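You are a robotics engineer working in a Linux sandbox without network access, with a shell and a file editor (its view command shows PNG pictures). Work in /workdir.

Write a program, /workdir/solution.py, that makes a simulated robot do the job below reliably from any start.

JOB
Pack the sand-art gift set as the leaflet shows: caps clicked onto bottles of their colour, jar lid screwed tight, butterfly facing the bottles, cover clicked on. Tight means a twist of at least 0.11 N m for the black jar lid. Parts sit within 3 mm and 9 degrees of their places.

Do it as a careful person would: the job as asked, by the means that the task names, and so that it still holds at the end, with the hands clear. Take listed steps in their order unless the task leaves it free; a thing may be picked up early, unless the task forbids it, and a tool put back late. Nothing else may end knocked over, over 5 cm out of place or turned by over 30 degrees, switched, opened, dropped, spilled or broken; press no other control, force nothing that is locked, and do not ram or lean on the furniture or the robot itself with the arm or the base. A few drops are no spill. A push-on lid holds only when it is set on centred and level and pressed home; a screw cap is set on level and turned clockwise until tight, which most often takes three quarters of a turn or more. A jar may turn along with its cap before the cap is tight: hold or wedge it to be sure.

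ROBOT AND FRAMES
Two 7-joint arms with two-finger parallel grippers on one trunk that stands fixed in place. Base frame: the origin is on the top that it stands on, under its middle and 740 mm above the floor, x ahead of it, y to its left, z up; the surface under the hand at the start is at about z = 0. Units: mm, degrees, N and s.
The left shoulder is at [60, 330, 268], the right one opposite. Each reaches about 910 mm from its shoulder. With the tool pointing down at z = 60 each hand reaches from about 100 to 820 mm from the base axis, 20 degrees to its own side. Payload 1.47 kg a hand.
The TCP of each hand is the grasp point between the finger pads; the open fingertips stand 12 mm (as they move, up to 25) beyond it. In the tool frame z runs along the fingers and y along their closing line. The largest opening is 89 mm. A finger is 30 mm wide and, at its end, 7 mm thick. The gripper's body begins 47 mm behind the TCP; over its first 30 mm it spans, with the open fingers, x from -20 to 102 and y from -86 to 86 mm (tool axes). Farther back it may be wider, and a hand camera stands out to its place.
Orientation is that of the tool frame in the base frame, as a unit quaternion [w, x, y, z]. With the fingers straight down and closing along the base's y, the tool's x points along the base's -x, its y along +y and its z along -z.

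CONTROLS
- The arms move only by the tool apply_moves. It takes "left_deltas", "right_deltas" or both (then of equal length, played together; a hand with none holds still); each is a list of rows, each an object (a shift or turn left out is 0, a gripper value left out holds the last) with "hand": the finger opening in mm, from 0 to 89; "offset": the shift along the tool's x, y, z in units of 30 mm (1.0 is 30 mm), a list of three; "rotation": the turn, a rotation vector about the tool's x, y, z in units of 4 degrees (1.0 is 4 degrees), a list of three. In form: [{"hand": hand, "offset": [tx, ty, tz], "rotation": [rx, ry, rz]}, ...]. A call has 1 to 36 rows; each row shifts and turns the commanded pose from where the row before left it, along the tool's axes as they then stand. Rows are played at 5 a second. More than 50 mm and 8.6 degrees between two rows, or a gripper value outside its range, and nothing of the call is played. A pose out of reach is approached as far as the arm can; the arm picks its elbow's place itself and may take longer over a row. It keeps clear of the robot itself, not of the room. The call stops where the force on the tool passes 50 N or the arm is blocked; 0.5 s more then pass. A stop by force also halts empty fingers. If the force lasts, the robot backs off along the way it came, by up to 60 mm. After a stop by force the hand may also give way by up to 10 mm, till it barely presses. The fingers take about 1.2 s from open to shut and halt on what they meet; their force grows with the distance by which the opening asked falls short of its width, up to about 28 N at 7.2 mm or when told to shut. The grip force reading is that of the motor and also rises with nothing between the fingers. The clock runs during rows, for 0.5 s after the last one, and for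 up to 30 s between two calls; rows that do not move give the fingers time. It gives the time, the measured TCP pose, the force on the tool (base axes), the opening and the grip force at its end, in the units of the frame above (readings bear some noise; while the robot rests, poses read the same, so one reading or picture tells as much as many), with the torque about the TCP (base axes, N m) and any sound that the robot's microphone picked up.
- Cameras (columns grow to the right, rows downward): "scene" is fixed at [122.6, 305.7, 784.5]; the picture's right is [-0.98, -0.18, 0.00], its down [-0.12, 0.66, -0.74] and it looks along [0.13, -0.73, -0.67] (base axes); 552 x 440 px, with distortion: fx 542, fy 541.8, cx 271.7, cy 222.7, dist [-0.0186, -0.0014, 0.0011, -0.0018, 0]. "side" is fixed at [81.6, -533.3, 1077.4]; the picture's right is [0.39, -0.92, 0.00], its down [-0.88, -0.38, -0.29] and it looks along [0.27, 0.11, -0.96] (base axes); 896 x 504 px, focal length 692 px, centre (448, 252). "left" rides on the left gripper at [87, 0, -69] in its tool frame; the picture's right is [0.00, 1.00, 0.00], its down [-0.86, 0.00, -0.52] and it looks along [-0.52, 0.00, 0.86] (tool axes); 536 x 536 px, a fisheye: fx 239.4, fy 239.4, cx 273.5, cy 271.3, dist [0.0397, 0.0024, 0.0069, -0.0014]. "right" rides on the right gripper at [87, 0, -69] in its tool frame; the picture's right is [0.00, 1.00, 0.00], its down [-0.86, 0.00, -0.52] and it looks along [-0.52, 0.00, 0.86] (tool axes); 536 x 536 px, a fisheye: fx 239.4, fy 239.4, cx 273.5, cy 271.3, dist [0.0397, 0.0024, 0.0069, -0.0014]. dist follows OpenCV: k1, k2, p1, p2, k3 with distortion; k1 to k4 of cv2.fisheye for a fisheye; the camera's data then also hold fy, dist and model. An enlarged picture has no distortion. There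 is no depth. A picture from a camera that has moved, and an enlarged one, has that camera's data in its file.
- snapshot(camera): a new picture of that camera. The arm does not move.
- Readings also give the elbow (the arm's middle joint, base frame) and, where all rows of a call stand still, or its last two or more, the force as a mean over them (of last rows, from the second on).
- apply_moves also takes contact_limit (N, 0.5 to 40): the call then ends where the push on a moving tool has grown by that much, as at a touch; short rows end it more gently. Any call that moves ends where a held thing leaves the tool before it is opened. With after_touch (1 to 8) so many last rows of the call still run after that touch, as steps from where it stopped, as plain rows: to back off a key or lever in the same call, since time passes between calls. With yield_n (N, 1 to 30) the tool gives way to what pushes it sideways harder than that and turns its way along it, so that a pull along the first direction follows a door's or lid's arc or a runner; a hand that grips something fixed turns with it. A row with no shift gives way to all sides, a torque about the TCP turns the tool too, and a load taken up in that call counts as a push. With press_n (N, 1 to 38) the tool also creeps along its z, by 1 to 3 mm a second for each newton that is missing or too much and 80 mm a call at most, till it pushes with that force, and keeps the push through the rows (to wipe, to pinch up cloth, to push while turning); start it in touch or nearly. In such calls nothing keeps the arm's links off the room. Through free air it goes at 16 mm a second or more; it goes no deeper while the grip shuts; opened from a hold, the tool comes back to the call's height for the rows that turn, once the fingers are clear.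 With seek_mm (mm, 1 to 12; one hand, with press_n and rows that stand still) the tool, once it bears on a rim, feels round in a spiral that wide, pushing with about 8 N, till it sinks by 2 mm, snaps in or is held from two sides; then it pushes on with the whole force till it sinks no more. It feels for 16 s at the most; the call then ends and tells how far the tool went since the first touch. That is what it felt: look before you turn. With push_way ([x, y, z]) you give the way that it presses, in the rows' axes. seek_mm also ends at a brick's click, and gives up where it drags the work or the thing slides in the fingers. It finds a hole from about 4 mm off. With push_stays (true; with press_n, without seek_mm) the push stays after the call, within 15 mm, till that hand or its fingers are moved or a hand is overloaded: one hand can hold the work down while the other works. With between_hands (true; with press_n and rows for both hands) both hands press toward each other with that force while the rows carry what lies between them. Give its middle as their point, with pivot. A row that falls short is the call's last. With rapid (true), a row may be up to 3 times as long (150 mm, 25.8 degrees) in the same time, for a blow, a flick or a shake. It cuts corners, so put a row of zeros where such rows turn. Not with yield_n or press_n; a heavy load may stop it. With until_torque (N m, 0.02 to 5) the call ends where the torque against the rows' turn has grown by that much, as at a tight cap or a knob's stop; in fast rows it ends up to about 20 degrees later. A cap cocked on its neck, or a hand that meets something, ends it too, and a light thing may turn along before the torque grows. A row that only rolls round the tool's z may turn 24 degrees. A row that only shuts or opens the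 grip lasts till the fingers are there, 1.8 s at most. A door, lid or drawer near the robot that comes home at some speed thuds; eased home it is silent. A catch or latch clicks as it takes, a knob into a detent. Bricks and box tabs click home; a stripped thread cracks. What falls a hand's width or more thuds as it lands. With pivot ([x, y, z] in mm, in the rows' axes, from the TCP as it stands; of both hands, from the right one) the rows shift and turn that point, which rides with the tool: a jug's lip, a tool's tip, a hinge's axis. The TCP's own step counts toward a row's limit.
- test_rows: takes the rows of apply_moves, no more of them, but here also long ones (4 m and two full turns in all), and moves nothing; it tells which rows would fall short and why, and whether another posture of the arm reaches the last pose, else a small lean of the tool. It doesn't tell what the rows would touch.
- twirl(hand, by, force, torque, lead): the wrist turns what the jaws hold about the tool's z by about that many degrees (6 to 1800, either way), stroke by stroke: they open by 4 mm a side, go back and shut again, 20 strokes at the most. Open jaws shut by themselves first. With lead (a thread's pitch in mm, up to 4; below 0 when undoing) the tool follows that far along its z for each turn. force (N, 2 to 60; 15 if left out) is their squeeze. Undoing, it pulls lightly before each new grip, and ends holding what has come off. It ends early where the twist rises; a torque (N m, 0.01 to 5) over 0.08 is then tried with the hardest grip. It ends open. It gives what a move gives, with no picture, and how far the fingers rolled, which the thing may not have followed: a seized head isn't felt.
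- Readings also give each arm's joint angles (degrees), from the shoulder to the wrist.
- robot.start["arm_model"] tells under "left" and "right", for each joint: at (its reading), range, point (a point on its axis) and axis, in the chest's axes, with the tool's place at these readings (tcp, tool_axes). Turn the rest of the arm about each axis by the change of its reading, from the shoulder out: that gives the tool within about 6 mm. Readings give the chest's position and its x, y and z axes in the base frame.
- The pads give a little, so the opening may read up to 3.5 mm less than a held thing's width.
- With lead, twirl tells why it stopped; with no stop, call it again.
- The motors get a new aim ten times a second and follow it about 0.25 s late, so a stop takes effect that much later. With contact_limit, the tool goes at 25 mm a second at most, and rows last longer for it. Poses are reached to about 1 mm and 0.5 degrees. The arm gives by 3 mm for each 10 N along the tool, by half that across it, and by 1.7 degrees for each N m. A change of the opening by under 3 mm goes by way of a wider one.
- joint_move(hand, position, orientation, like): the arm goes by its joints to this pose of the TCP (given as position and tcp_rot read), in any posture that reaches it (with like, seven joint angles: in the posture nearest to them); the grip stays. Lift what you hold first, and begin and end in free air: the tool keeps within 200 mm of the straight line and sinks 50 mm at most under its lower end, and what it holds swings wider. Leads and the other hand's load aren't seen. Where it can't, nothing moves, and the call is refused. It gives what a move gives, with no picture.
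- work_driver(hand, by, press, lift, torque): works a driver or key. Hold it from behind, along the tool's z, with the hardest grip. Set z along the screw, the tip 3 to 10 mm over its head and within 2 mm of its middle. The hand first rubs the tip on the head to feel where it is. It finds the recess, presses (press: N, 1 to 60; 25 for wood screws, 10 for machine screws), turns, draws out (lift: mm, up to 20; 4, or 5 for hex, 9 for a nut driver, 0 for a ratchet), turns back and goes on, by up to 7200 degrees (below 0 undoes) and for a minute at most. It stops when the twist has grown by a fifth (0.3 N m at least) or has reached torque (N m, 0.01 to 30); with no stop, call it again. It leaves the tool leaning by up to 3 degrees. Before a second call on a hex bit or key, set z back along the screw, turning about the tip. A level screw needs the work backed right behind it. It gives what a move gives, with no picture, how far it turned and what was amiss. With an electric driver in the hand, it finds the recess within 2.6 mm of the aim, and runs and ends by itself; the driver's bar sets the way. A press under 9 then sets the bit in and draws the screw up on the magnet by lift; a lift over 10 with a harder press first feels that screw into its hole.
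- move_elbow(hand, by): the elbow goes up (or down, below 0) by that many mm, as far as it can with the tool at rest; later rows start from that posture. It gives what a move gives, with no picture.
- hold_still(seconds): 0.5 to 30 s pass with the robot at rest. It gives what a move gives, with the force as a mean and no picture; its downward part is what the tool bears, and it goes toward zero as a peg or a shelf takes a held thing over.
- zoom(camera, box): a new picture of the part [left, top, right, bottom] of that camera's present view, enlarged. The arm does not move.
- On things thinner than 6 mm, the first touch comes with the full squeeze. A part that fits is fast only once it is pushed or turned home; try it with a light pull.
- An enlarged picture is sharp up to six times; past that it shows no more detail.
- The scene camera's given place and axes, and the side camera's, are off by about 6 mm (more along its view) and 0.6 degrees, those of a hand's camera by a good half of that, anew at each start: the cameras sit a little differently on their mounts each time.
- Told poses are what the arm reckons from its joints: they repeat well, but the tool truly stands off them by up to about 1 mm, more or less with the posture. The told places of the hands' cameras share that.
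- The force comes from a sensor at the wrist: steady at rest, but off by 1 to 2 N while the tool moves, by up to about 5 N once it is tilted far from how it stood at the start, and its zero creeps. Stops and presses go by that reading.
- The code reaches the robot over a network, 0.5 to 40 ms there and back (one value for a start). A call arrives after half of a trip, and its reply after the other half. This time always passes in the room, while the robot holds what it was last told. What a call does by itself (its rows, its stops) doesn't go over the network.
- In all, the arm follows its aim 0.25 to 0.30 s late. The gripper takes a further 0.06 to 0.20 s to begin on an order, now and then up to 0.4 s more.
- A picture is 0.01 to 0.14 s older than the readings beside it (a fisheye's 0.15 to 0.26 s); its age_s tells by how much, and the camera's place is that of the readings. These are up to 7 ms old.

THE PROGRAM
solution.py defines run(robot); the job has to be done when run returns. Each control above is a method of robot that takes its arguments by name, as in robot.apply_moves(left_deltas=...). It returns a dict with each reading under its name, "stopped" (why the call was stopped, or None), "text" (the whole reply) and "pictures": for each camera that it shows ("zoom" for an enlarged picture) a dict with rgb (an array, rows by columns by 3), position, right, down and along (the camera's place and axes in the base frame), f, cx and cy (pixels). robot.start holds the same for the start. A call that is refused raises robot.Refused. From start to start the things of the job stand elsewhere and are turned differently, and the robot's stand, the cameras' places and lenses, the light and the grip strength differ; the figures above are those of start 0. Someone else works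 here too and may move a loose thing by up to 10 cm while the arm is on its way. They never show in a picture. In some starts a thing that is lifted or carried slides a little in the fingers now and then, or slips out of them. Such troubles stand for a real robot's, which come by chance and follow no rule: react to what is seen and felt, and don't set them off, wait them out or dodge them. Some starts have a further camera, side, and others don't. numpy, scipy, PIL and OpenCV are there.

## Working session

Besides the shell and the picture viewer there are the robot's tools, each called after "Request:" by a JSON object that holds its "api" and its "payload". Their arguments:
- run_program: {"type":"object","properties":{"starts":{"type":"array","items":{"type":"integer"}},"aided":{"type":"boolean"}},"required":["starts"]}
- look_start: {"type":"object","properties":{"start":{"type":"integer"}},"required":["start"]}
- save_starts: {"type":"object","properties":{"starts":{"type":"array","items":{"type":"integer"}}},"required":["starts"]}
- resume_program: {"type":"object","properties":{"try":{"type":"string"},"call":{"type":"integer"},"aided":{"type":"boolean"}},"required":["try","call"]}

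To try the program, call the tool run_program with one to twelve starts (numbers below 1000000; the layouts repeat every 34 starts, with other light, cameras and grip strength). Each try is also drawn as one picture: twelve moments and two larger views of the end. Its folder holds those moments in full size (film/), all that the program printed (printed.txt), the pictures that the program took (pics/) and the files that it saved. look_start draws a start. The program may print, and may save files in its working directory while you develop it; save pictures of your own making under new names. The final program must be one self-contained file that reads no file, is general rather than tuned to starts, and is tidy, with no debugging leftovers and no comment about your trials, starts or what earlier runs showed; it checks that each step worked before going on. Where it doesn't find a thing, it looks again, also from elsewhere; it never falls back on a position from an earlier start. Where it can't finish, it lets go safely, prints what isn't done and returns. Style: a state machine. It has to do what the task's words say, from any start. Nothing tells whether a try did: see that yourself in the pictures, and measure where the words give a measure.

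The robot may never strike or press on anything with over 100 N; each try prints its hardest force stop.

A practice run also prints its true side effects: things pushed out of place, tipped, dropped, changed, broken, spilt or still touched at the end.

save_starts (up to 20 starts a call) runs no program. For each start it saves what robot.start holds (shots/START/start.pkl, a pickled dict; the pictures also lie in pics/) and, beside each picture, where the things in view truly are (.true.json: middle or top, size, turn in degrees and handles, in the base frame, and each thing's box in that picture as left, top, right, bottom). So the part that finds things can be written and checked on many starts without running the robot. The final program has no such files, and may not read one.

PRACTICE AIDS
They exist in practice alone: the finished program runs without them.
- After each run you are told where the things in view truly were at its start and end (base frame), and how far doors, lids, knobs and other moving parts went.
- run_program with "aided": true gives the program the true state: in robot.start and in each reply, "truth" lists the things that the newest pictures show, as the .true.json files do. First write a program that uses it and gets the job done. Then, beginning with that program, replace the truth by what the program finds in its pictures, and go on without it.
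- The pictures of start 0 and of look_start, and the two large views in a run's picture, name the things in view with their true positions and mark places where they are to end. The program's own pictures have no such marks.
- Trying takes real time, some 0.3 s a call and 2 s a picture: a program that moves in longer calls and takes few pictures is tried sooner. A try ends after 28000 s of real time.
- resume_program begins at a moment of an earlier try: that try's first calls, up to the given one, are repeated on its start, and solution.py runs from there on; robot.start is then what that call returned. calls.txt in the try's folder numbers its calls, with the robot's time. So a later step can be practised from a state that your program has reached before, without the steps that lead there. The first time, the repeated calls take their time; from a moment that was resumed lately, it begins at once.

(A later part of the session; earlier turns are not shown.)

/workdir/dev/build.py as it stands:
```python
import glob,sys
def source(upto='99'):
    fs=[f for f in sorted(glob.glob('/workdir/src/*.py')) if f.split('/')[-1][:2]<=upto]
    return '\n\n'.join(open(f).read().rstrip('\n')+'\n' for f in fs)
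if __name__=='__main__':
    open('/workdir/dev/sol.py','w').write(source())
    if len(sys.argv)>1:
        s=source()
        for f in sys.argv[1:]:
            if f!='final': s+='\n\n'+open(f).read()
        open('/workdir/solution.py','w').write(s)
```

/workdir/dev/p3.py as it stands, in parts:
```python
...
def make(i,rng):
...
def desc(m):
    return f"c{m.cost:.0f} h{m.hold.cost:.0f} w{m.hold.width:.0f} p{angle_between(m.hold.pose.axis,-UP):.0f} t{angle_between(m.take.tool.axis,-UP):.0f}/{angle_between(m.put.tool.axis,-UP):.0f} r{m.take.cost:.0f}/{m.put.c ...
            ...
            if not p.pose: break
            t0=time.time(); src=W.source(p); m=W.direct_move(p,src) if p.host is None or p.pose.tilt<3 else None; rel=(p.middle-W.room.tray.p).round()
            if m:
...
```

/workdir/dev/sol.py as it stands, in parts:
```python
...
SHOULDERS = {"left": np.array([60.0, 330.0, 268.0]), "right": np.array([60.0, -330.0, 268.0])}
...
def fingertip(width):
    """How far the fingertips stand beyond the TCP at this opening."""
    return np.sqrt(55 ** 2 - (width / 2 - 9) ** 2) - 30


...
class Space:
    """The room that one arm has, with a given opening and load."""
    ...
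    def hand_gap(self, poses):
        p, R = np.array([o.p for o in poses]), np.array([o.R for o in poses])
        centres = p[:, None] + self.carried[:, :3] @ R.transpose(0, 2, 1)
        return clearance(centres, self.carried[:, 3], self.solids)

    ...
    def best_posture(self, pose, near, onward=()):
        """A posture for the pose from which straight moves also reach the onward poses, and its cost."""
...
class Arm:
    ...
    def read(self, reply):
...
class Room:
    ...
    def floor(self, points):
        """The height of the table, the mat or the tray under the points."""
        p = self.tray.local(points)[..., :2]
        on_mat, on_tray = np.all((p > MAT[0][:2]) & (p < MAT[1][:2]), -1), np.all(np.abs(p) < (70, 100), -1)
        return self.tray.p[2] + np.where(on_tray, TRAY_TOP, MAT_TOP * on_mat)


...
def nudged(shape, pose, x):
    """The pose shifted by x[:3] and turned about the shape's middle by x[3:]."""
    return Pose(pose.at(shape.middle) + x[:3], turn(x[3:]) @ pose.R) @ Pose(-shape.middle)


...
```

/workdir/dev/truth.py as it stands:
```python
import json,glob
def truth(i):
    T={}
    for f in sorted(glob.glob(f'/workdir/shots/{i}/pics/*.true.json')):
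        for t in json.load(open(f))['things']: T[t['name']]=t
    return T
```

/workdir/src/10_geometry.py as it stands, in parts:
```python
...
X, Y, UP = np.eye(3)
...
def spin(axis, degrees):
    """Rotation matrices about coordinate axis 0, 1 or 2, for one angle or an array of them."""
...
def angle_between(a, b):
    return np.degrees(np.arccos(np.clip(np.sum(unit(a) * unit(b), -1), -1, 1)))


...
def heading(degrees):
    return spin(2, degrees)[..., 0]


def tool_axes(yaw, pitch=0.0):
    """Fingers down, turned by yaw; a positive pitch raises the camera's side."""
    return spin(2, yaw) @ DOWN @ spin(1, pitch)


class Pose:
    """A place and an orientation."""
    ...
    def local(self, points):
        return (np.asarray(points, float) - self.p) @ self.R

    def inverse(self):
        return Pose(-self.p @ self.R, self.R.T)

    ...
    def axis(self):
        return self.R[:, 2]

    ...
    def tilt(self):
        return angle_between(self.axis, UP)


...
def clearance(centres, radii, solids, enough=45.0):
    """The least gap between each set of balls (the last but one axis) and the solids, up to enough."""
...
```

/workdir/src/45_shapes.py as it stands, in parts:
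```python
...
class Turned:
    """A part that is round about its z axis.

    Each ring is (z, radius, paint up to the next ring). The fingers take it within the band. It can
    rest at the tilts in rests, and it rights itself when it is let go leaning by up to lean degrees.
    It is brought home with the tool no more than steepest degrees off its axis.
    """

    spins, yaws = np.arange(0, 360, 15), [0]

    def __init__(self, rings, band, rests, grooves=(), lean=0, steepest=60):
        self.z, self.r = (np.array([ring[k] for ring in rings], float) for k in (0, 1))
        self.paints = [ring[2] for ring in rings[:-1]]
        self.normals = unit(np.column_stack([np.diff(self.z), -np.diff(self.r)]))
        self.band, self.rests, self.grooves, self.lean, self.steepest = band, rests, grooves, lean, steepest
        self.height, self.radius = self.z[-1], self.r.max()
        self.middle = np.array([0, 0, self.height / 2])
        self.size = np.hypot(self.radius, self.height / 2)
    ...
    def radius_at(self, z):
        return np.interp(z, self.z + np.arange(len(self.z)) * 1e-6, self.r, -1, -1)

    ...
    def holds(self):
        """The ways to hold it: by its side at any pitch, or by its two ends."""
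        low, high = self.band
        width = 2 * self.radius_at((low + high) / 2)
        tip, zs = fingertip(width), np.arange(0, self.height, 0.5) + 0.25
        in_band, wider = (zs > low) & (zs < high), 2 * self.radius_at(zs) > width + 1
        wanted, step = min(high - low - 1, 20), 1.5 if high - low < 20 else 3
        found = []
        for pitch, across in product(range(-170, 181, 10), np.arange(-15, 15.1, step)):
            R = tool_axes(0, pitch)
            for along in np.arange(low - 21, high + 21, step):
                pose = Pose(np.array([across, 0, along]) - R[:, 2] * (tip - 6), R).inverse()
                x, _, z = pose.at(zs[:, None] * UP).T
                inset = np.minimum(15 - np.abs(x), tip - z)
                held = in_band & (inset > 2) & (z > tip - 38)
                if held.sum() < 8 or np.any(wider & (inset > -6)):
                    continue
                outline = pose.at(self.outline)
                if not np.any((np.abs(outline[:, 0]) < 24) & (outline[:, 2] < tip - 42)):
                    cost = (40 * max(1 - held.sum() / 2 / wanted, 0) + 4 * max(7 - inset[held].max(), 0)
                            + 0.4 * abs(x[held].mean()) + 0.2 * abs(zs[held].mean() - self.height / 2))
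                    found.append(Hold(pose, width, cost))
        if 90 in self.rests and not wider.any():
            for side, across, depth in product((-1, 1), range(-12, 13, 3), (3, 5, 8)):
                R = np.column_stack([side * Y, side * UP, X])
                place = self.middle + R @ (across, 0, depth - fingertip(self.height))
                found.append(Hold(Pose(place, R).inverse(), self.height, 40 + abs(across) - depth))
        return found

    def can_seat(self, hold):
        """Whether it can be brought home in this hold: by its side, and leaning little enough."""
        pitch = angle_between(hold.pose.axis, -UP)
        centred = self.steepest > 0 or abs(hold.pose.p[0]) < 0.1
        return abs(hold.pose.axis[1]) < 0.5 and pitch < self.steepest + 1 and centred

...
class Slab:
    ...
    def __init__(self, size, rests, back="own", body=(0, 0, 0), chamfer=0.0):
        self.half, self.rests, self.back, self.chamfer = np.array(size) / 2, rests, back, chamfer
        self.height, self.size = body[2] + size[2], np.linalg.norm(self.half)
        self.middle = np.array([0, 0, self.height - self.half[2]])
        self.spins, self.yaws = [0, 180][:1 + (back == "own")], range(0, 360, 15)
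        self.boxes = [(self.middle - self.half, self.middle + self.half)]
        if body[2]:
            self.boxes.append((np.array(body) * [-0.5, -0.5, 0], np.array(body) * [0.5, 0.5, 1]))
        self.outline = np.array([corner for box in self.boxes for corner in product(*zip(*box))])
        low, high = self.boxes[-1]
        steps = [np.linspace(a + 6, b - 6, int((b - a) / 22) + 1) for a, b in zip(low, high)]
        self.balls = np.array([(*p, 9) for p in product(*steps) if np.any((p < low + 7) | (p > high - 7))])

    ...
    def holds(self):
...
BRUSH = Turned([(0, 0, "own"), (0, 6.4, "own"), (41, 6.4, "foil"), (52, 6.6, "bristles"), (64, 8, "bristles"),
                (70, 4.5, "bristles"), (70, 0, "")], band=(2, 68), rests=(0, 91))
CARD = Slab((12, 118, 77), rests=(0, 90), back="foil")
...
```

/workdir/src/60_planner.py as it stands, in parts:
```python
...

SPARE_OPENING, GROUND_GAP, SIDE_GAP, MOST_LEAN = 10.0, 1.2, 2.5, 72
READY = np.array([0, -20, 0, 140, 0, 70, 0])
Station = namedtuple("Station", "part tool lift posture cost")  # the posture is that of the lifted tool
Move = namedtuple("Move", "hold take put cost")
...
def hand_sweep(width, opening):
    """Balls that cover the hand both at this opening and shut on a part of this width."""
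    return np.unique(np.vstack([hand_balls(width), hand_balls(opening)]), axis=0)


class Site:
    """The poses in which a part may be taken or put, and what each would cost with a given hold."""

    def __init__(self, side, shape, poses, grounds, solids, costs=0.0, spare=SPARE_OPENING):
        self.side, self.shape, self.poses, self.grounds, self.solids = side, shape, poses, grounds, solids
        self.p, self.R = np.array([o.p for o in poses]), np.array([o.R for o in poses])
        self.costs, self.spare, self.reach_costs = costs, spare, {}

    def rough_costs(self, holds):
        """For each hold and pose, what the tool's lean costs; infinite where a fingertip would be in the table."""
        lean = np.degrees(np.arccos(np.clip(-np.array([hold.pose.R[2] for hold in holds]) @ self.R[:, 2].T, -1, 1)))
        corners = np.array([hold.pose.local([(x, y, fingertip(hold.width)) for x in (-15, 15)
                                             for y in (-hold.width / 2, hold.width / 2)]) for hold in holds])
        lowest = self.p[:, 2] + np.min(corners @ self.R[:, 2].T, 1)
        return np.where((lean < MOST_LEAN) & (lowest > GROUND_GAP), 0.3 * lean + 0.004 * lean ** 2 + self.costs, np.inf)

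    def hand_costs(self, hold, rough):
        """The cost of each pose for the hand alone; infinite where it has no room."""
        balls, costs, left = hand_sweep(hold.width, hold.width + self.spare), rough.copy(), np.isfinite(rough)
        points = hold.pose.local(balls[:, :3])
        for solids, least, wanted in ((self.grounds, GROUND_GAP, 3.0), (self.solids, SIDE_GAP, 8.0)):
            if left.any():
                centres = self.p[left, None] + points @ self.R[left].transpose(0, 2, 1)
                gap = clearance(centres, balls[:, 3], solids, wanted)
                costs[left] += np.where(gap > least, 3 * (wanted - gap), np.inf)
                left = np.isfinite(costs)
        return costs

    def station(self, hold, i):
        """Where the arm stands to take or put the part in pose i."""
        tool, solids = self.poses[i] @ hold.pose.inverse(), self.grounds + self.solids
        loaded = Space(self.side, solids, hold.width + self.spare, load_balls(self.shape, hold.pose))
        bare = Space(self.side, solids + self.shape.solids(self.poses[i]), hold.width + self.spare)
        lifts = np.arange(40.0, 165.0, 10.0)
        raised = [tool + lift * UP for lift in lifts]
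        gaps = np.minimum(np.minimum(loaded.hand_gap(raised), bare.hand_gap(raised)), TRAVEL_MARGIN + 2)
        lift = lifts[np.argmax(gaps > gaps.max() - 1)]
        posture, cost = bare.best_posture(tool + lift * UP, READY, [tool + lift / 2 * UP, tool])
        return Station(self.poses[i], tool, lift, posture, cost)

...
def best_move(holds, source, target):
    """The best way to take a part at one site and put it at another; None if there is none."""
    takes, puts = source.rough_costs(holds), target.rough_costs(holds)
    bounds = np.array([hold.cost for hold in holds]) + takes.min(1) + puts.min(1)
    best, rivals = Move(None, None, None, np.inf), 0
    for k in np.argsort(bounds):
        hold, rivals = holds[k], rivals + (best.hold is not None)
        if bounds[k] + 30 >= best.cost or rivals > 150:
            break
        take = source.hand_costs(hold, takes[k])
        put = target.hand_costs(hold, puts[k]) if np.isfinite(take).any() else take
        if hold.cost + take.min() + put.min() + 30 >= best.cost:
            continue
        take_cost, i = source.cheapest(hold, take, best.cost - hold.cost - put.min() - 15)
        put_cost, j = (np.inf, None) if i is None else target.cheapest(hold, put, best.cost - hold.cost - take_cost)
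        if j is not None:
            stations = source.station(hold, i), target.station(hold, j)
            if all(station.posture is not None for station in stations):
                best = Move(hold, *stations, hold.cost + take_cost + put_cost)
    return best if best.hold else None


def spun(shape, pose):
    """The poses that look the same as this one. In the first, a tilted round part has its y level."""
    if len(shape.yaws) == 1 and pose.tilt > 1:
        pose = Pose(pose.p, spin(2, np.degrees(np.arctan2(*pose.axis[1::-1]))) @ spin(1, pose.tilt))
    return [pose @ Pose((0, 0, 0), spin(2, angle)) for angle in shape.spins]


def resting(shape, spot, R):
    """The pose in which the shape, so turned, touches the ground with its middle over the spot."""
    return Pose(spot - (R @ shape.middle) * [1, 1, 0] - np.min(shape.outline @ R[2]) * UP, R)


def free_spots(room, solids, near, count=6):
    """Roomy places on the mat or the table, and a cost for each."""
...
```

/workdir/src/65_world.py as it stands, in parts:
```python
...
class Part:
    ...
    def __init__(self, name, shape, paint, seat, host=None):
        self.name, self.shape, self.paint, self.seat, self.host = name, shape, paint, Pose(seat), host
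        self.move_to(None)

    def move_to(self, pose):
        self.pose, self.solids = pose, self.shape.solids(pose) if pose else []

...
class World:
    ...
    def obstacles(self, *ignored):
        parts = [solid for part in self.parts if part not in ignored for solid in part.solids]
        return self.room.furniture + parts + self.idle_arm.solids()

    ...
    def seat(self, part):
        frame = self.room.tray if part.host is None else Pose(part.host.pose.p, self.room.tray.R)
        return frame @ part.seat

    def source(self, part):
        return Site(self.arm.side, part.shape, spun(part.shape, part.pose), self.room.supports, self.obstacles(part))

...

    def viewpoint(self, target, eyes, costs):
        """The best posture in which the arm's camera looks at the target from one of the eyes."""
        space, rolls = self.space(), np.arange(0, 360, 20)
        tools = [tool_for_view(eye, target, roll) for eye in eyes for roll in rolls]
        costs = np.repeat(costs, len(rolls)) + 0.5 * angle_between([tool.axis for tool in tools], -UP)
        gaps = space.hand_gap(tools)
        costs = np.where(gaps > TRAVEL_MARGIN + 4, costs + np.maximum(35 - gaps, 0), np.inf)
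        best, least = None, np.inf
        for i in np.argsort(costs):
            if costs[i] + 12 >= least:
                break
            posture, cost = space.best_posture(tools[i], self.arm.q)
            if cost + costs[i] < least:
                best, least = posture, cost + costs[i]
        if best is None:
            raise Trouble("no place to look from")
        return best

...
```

```bash
cd /workdir && python3 - <<'E'
p='src/45_shapes.py'; s=open(p).read()
s=s.replace('''        width = 2 * self.radius_at((low + high) / 2)
        tip, zs = fingertip(width), np.arange(0, self.height, 0.5) + 0.25
        in_band, wider = (zs > low) & (zs < high), 2 * self.radius_at(zs) > width + 1
        wanted, step = min(high - low - 1, 20), 1.5 if high - low < 20 else 3
        found = []
        for pitch, across in product(range(-170, 181, 10), np.arange(-15, 15.1, step)):
''','''        zs, width = np.arange(0, self.height, 0.5) + 0.25, 2 * self.radius
        tip, in_band = fingertip(width), (zs > low) & (zs < high)
        wanted, step = min(high - low - 1, 20), 1.5 if high - low < 20 else 3
        found = []
        for pitch, across in product(range(-170, 181, 10), np.arange(-15, 15.1, 3)):
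''')
s=s.replace("if held.sum() < 8 or np.any(wider & (inset > -6)):","if held.sum() < 8:").replace("if 90 in self.rests and not wider.any():","if 90 in self.rests:")
s=s.replace("band=(2, 68), rests=(0, 91))","band=(46, 70), rests=(0, 91))")
s=s.replace("    spins, yaws = np.arange(0, 360, 15), [0]\n","    yaws = [0]\n")
s=s.replace('''        self.spins, self.yaws = [0, 180][:1 + (back == "own")], range(0, 360, 15)
''','''        self.yaws = range(0, 360, 15)
''')
s=s.replace('''    def can_seat(self, hold):
        """Whether''','''    def twins(self, pose, step=15):
        """The poses that look the same as this one, the first with its y level."""
        R = spin(2, np.degrees(np.arctan2(pose.axis[1], pose.axis[0]))) @ spin(1, pose.tilt)
        return [Pose(pose.p, R @ own) for own in spin(2, np.arange(0, 360, step))]

    def can_seat(self, hold):
        """Whether''')
s=s.replace('''    def can_seat(self, hold):
        return angle''','''    def twins(self, pose, step=180):
        return [pose] + [Pose(pose.p, pose.R @ spin(2, 180))] * (self.back == "own")

    def can_seat(self, hold):
        return angle''')
open(p,'w').write(s)

p='src/60_planner.py'; s=open(p).read()
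a=s.index("def spun("); b=s.index("def resting(")
s=s[:a]+s[b:]
s=s.replace('''SPARE_OPENING, GROUND_GAP, SIDE_GAP, MOST_LEAN = 10.0, 1.2, 2.5, 72''','''SPARE_OPENINGS, GROUND_GAP, SIDE_GAP, MOST_LEAN = (10.0, 5.0), 1.2, 2.0, 72''')
s=s.replace('"part tool lift posture cost")','"part tool opening lift posture cost")')
a=s.index("class Site:"); b=s.index("    def rough_costs(")
s=s[:a]+'''class Site:
    """The poses in which a part may be taken or put, and what each would cost with a given hold.

    Where the poses are not quite the part's own, the open fingers must also clear its true solids.
    """

    def __init__(self, side, shape, poses, grounds, solids, costs=0.0, spare=SPARE_OPENINGS[0], true_solids=()):
        self.side, self.shape, self.poses, self.grounds, self.solids = side, shape, poses, grounds, solids
        self.p, self.R = np.array([o.p for o in poses]), np.array([o.R for o in poses])
        self.costs, self.spare, self.true_solids, self.reach_costs = costs, spare, true_solids, {}

'''+s[b:]
a=s.index("        balls, costs, left = hand_sweep("); b=s.index("    def station(")
s=s[:a]+'''        opening, costs = hold.width + self.spare, rough.copy()
        swept, opened = hand_sweep(hold.width, opening), hand_sweep(opening, opening)
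        for balls, solids, least, wanted in ((swept, self.grounds, GROUND_GAP, 3.0), (swept, self.solids, SIDE_GAP, 8.0),
                                             (opened, self.true_solids, GROUND_GAP, 2.5)):
            left = np.isfinite(costs)
            if left.any() and solids:
                centres = self.p[left, None] + hold.pose.local(balls[:, :3]) @ self.R[left].transpose(0, 2, 1)
                gap = clearance(centres, balls[:, 3], solids, wanted)
                costs[left] += np.where(gap > least, 3 * (wanted - gap), np.inf)
        return costs

'''+s[b:]
s=s.replace("return Station(self.poses[i], tool, lift, posture, cost)","return Station(self.poses[i], tool, hold.width + self.spare, lift, posture, cost)")
s=s.replace('''    best, rivals = Move(None, None, None, np.inf), 0
    for k in np.argsort(bounds):
        hold, rivals = holds[k], rivals + (best.hold is not None)
        if bounds[k] + 30 >= best.cost or rivals > 150:
''','''    best = Move(None, None, None, MOST_COST)
    for k in np.argsort(bounds):
        hold = holds[k]
        if bounds[k] + 30 >= best.cost:
''')
s=s.replace("READY = np","MOST_COST, EASY_COST = 450, 130\nREADY = np")
open(p,'w').write(s)

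p='src/65_world.py'; s=open(p).read()
a=s.index("    def source(self, part):"); b=s.index("    def viewpoint(")
s=s[:a]+'''    def source(self, part, spare=SPARE_OPENINGS[0], without=None):
        return Site(self.arm.side, part.shape, part.shape.twins(part.pose, 1.5 * spare), self.room.supports,
                    self.obstacles(part, without), spare=spare)

    def skewed_source(self, part, spare):
        """For a part in a tight corner: the fingers close askew, and turn it or pinch it as it lies."""
        skews = [(pose, 1.5 * abs(skew)) for skew in (-36, -24, -12, 12, 24, 36)
                 for pose in part.shape.twins(nudged(part.shape, part.pose, np.append(np.zeros(5), skew)), 10)]
        poses, costs = zip(*skews)
        return Site(self.arm.side, part.shape, poses, self.room.supports, self.obstacles(part), np.array(costs),
                    spare, part.solids)

    def direct_move(self, part, source):
        """A move straight to the part's seat."""
        grounds = self.room.grounds + (part.host.solids if part.host else [])
        target = Site(self.arm.side, part.shape, part.shape.twins(self.seat(part)), grounds,
                      self.obstacles(part, part.host))
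        return best_move([hold for hold in part.shape.holds if part.shape.can_seat(hold)], source, target)

    def staging_move(self, part, source, tilt):
        """A move that leaves the part at this tilt in a roomy place, its top best toward the arm."""
        solids, poses, costs = self.obstacles(part), [], []
        for (spot, cost), yaw in product(free_spots(self.room, solids, part.pose.p), range(0, 360, 30)):
            pose = resting(part.shape, spot, spin(2, yaw) @ spin(1, tilt))
            poses += part.shape.twins(pose, 180) if tilt else [pose]
            cost += 0.4 * (tilt > 45) * angle_between(heading(yaw), (SHOULDERS[self.arm.side] - spot) * [1, 1, 0])
            costs += [cost] * (len(poses) - len(costs))
        if not poses:
            return None
        return best_move(part.shape.holds, source,
                         Site(self.arm.side, part.shape, poses, self.room.grounds, solids, np.array(costs)))

    def plan(self, part, source, may_seat=True):
        """The best move from the source, and whether it ends at the part's seat."""
        shape, tilt = part.shape, part.pose.tilt
        direct = self.direct_move(part, source) if may_seat and (part.host is None or tilt < 1) else None
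        options = [(direct.cost, direct, True)] if direct else []
        lower = [rest for rest in shape.rests[1:] if rest < tilt + 15]
        for extra, goal in [(50, 0)] + [(80, shape.lean)] * (tilt > shape.lean > 0) + [(130, rest) for rest in lower]:
            if not options or min(option[0] for option in options) > EASY_COST + extra - 50:
                move = self.staging_move(part, source, goal)
                options += [(move.cost + extra + 100 * part.staged, move, False)] if move else []
        return min(options, key=lambda option: option[0], default=(0, None, False))[1:]

    def rescue(self, part):
        """A move that gets a part out of a tight corner."""
        rest = min(part.shape.rests, key=lambda tilt: abs(tilt - part.pose.tilt))
        moves = [self.staging_move(part, self.skewed_source(part, spare), rest) for spare in (7.0, 13.0)]
        return min(filter(None, moves), key=lambda move: move.cost, default=None)

'''+s[b:]
s=s.replace("        self.move_to(None)\n","        self.staged = 0\n        self.move_to(None)\n")
open(p,'w').write(s)
E
python3 dev/build.py; cd dev; python3 - <<'E'
s=open('p3.py').read()
s=s[:s.index("            t0=time.time(); src=")]+'''            t0=time.time(); rel=(p.middle-W.room.tray.p).round(); how='plain'
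            m,home=W.plan(p,W.source(p))
            if not m: m,home=W.plan(p,W.source(p,5.)); how='tight'
            if not m: m=W.rescue(p); how='skew'
            if not m: print(i,p.name,rel,round(p.pose.tilt),'FAIL',round(time.time()-t0,1)); break
            if m.cost>130 or not home or p.pose.tilt>3: print(i,p.name,rel,round(p.pose.tilt),how,'direct' if home else f'stage {m.put.part.tilt:.0f}',desc(m),round(time.time()-t0,1),m.take.posture.round() if m.take.cost>80 else '')
            if home: break
            p.staged+=1; p.move_to(m.put.part if m.put.part.tilt>45 else Pose([*m.put.part.p[:2],W.room.floor(m.put.part.p)]))
        p.move_to(W.seat(p))
    print(i,'time',round(time.time()-t00),flush=True)
'''
open('p3.py','w').write(s)
E
(python3 p3.py 11 28 > /tmp/a.txt & python3 p3.py 4 10 3; wait; cat /tmp/a.txt)
```

```text
Traceback (most recent call last):
  File "/workdir/dev/p3.py", line 34, in <module>
    m,home=W.plan(p,W.source(p))
           ~~~~~~^^^^^^^^^^^^^^^
  File "/workdir/dev/sol.py", line 1326, in plan
    for extra, goal in [(50, 0)] + [(80, shape.lean)] * (tilt > shape.lean > 0) + [(130, rest) for rest in lower]:
                                   ~~~~~~~~~~~~~~~~~~~^~~~~~~~~~~~~~~~~~~~~~~~~
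TypeError: can't multiply sequence by non-int of type 'numpy.bool'
Traceback (most recent call last):
  File "/workdir/dev/p3.py", line 34, in <module>
    m,home=W.plan(p,W.source(p))
           ~~~~~~^^^^^^^^^^^^^^^
  File "/workdir/dev/sol.py", line 1326, in plan
    for extra, goal in [(50, 0)] + [(80, shape.lean)] * (tilt > shape.lean > 0) + [(130, rest) for rest in lower]:
                                   ~~~~~~~~~~~~~~~~~~~^~~~~~~~~~~~~~~~~~~~~~~~~
TypeError: can't multiply sequence by non-int of type 'numpy.bool'
```

```bash
cd /workdir && python3 - <<'E'
p='src/10_geometry.py'; s=open(p).read()
s=s.replace("        return angle_between(self.axis, UP)","        return float(angle_between(self.axis, UP))")
open(p,'w').write(s)
E
python3 dev/build.py; cd dev; (python3 p3.py 11 28 > /tmp/a.txt & python3 p3.py 4 10 3; wait; cat /tmp/a.txt)
```

```text
4 yellow bottle [-259. -255.   14.] 90 plain stage 90 c71 h6 w28 p100 t10/10 r27/17 5.5 
4 yellow bottle [-255.  150.   14.] 90 plain direct c264 h23 w28 p60 t30/60 r151/38 7.2 [  30.  -43.   25.  160. -143.  -34.  -34.]
4 green bottle [-244.  -91.   14.] 90 plain stage 90 c69 h3 w28 p110 t20/20 r21/14 3.1 
4 green bottle [-285.  105.   14.] 90 plain stage 90 c41 h1 w28 p100 t10/10 r15/15 5.5 
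4 green bottle [-255.  150.   14.] 90 plain direct c263 h23 w28 p60 t30/60 r151/37 7.4 [  30.  -43.   25.  160. -143.  -34.  -34.]
4 red cap [ 115. -313.   17.] 26 tight stage 0 c121 h33 w22 p20 t23/20 r23/11 3.3 
4 time 47
10 red bottle [ 141. -300.   14.] 90 tight stage 90 c136 h44 w53 p90 t8/0 r39/21 3.5 
10 red bottle [-300.  330.   14.] 90 plain stage 90 c45 h0 w28 p90 t0/0 r19/19 3.0 
10 red bottle [-255.  315.   14.] 90 plain direct c163 h23 w28 p60 t30/60 r49/35 2.8 
10 funnel [-232.   40.   14.] 68 plain stage 0 c103 h12 w40 p50 t31/50 r34/9 16.3 
10 time 38
3 red bottle [-262.  -12.   14.] 90 plain direct c186 h28 w28 p40 t50/40 r82/18 7.0 [113. -24.   8. 178. -43.  63. 154.]
3 lid [-219.  -88.   13.] 25 plain stage 0 c90 h28 w40 p40 t15/40 r24/8 2.9 
3 time 19
11 pink bottle [ 148. -315.   14.] 90 skew stage 90 c139 h49 w53 p90 t20/0 r26/18 5.4 
11 pink bottle [-255.  150.   14.] 90 plain stage 90 c37 h2 w28 p90 t0/0 r15/15 7.0 
11 pink bottle [-255.  180.   14.] 90 plain direct c344 h53 w28 p20 t71/20 r217/8 4.8 [  38.  -71.  114.  171. -134.    8. -134.]
11 blue cap [-230. -327.   11.] 90 FAIL 3.6
11 lid [-215. -198.   14.] 27 plain stage 0 c92 h28 w40 p40 t16/40 r22/10 3.9 
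11 time 42
28 yellow bottle [-253. -126.   14.] 90 plain stage 90 c74 h9 w28 p110 t20/20 r22/13 11.6 
28 yellow bottle [-285.   90.   14.] 90 plain stage 90 c51 h0 w28 p100 t10/10 r19/16 9.4 
28 yellow bottle [-255.  240.   14.] 90 plain direct c156 h23 w28 p60 t30/60 r35/38 4.0 
28 yellow cap [-229.  154.   11.] 90 plain stage 90 c45 h7 w22 p90 t0/0 r16/17 1.1 
28 yellow cap [-255.  150.   11.] 90 plain stage 90 c43 h5 w22 p90 t0/0 r17/16 1.8 
28 yellow cap [-255.  165.   11.] 90 plain stage 90 c43 h5 w22 p90 t0/0 r16/16 1.8 
28 yellow cap [-255.  180.   11.] 90 plain stage 90 c43 h5 w22 p90 t0/0 r16/17 1.9 
28 blue cap [-248.  -52.    9.] 127 plain stage 127 c75 h16 w22 p130 t24/3 r19/15 8.8 
28 blue cap [-255.  135.    9.] 127 plain stage 127 c39 h1 w22 p130 t3/3 r16/16 1.8 
28 blue cap [-255.  150.    9.] 127 plain stage 127 c41 h1 w22 p130 t3/3 r16/16 2.0 
28 blue cap [-255.  165.    9.] 127 plain stage 127 c40 h1 w22 p130 t3/3 r16/16 1.8 
28 time 58
```

```bash
cd /workdir && python3 - <<'E'
p='src/65_world.py'; s=open(p).read()
a=s.index("    def staging_move("); b=s.index("    def rescue(")
s=s[:a]+'''    def staging_move(self, part, source, tilt):
        """A move that leaves the part at this tilt in a roomy place; if lying, then handy to be stood up."""
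        solids, poses, costs = self.obstacles(part), [], []
        space = Space(self.arm.side, self.room.grounds + solids, 40)
        for (spot, cost), yaw in product(free_spots(self.room, solids, part.pose.p), range(0, 360, 30)):
            pose = resting(part.shape, spot, spin(2, yaw) @ spin(1, tilt))
            poses += part.shape.twins(pose, 180) if tilt else [pose]
            if tilt > 45:
                righting = Pose(spot + 45 * UP, tool_axes(yaw + 180, 55))
                cost += min(space.best_posture(righting, READY)[1], 100) + 5 * max(15 - space.hand_gap([righting])[0], 0)
            costs += [cost] * (len(poses) - len(costs))
        if not poses:
            return None
        return best_move(part.shape.holds, source,
                         Site(self.arm.side, part.shape, poses, self.room.grounds, solids, np.array(costs) - min(costs)))

    def plan(self, part, source):
        """The best move from the source, and whether it ends at the part's seat."""
        shape, tilt = part.shape, part.pose.tilt
        best = self.direct_move(part, source) if part.host is None or tilt < 1 else None
        least, seats = best.cost if best else np.inf, True
        goals = [(50, 0)] + [(80, shape.lean)] * (tilt > shape.lean > 0)
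        goals += [(150 if rest > tilt - 15 else 100, rest) for rest in shape.rests[1:] if rest < tilt + 15]
        for extra, goal in goals:
            extra += 300 * (part.staged and abs(goal - tilt) < 15)
            move = self.staging_move(part, source, goal) if least > extra + 80 else None
            if move and move.cost + extra < least:
                best, least, seats = move, move.cost + extra, False
        return best, seats

'''+s[b:]
s=s.replace("self.staged = 0","self.staged = False")
open(p,'w').write(s)
p='src/60_planner.py'; s=open(p).read()
s=s.replace("MOST_COST, EASY_COST = 450, 130","MOST_COST = 450")
open(p,'w').write(s)
E
python3 dev/build.py; cd dev; python3 - <<'E'
from p3 import *
print(tool_axes(180,55))
W,rb=make(11,np.random.default_rng(1)); p=W.parts[8]; r=W.room
for spare in (4,7,13):
  src=W.skewed_source(p,spare); H=p.shape.holds; rough=src.rough_costs(H); out=[]
  for k in np.nonzero(np.isfinite(rough).any(1))[0]:
    h=H[k]; js=np.nonzero(np.isfinite(rough[k]))[0]; o=h.width+spare; b=hand_sweep(h.width,o); c=src.p[js,None]+h.pose.local(b[:,:3])@src.R[js].transpose(0,2,1)
    g=[clearance(c,b[:,3],[s]) for s in(r.table,r.mat,r.walls[0])]; b=hand_sweep(o,o); c=src.p[js,None]+h.pose.local(b[:,:3])@src.R[js].transpose(0,2,1); g.append(clearance(c,b[:,3],p.solids))
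    g=np.array(g); j=g.min(0).argmax(); out.append((g.min(0)[j],k,js[j],g[:,j]))
  for m,k,j,g in sorted(out,key=lambda o:-o[0])[:4]:
    h=H[k]; T=src.poses[j]@h.pose.inverse(); print(spare,g,'w',h.width,round(h.cost),'skew',src.costs[j]/1.5,T.axis,T.R[:,1],round(min(999,src.station(h,j).cost)))
E
```

```text
[[ 0.57 -0.    0.82]
 [-0.   -1.   -0.  ]
 [ 0.82  0.   -0.57]]
4 [-0.03 -0.05 -0.09  0.34] w 25.0 43 skew 24.0 [ 0.02 -0.94 -0.34] [-1.   -0.02 -0.01] 999
4 [ 2.79 -0.05 -1.11 -0.07] w 25.0 46 skew 24.0 [ 0.02 -0.94 -0.34] [-1.   -0.02 -0.01] 999
4 [-1.34  2.1   0.56 -0.02] w 22.0 49 skew 36.0 [ 0.44 -0.24 -0.87] [ 0.75 -0.43  0.5 ] 146
4 [-1.35  2.09 -0.75 -1.24] w 22.0 44 skew 36.0 [ 0.44 -0.24 -0.87] [ 0.75 -0.43  0.5 ] 145
7 [ 2.79 -1.54 -1.11  1.37] w 25.0 46 skew 24.0 [ 0.02 -0.94 -0.34] [-1.   -0.02 -0.01] 999
7 [-0.03 -1.55 -0.09  1.78] w 25.0 43 skew 24.0 [ 0.02 -0.94 -0.34] [-1.   -0.02 -0.01] 999
7 [-1.97  2.1   2.01  0.06] w 22.0 49 skew 24.0 [ 0.38 -0.32 -0.87] [ 0.65 -0.57  0.5 ] 163
7 [-1.98  2.09  0.88 -0.03] w 22.0 44 skew 24.0 [ 0.38 -0.32 -0.87] [ 0.65 -0.57  0.5 ] 160
13 [ 5.61 -1.51 -2.14  4.22] w 25.0 49 skew 24.0 [ 0.02 -0.94 -0.34] [-1.   -0.02 -0.01] 999
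13 [-1.63 -2.27 -2.4   2.76] w 22.0 45 skew 36.0 [ 0.21 -0.31 -0.93] [ 0.82 -0.46  0.34] 157
13 [-3.14  2.1   0.42  2.89] w 22.0 49 skew 24.0 [ 0.38 -0.32 -0.87] [ 0.65 -0.57  0.5 ] 163
13 [-3.15  2.09 -0.71  3.  ] w 22.0 44 skew 24.0 [ 0.38 -0.32 -0.87] [ 0.65 -0.57  0.5 ] 160
```

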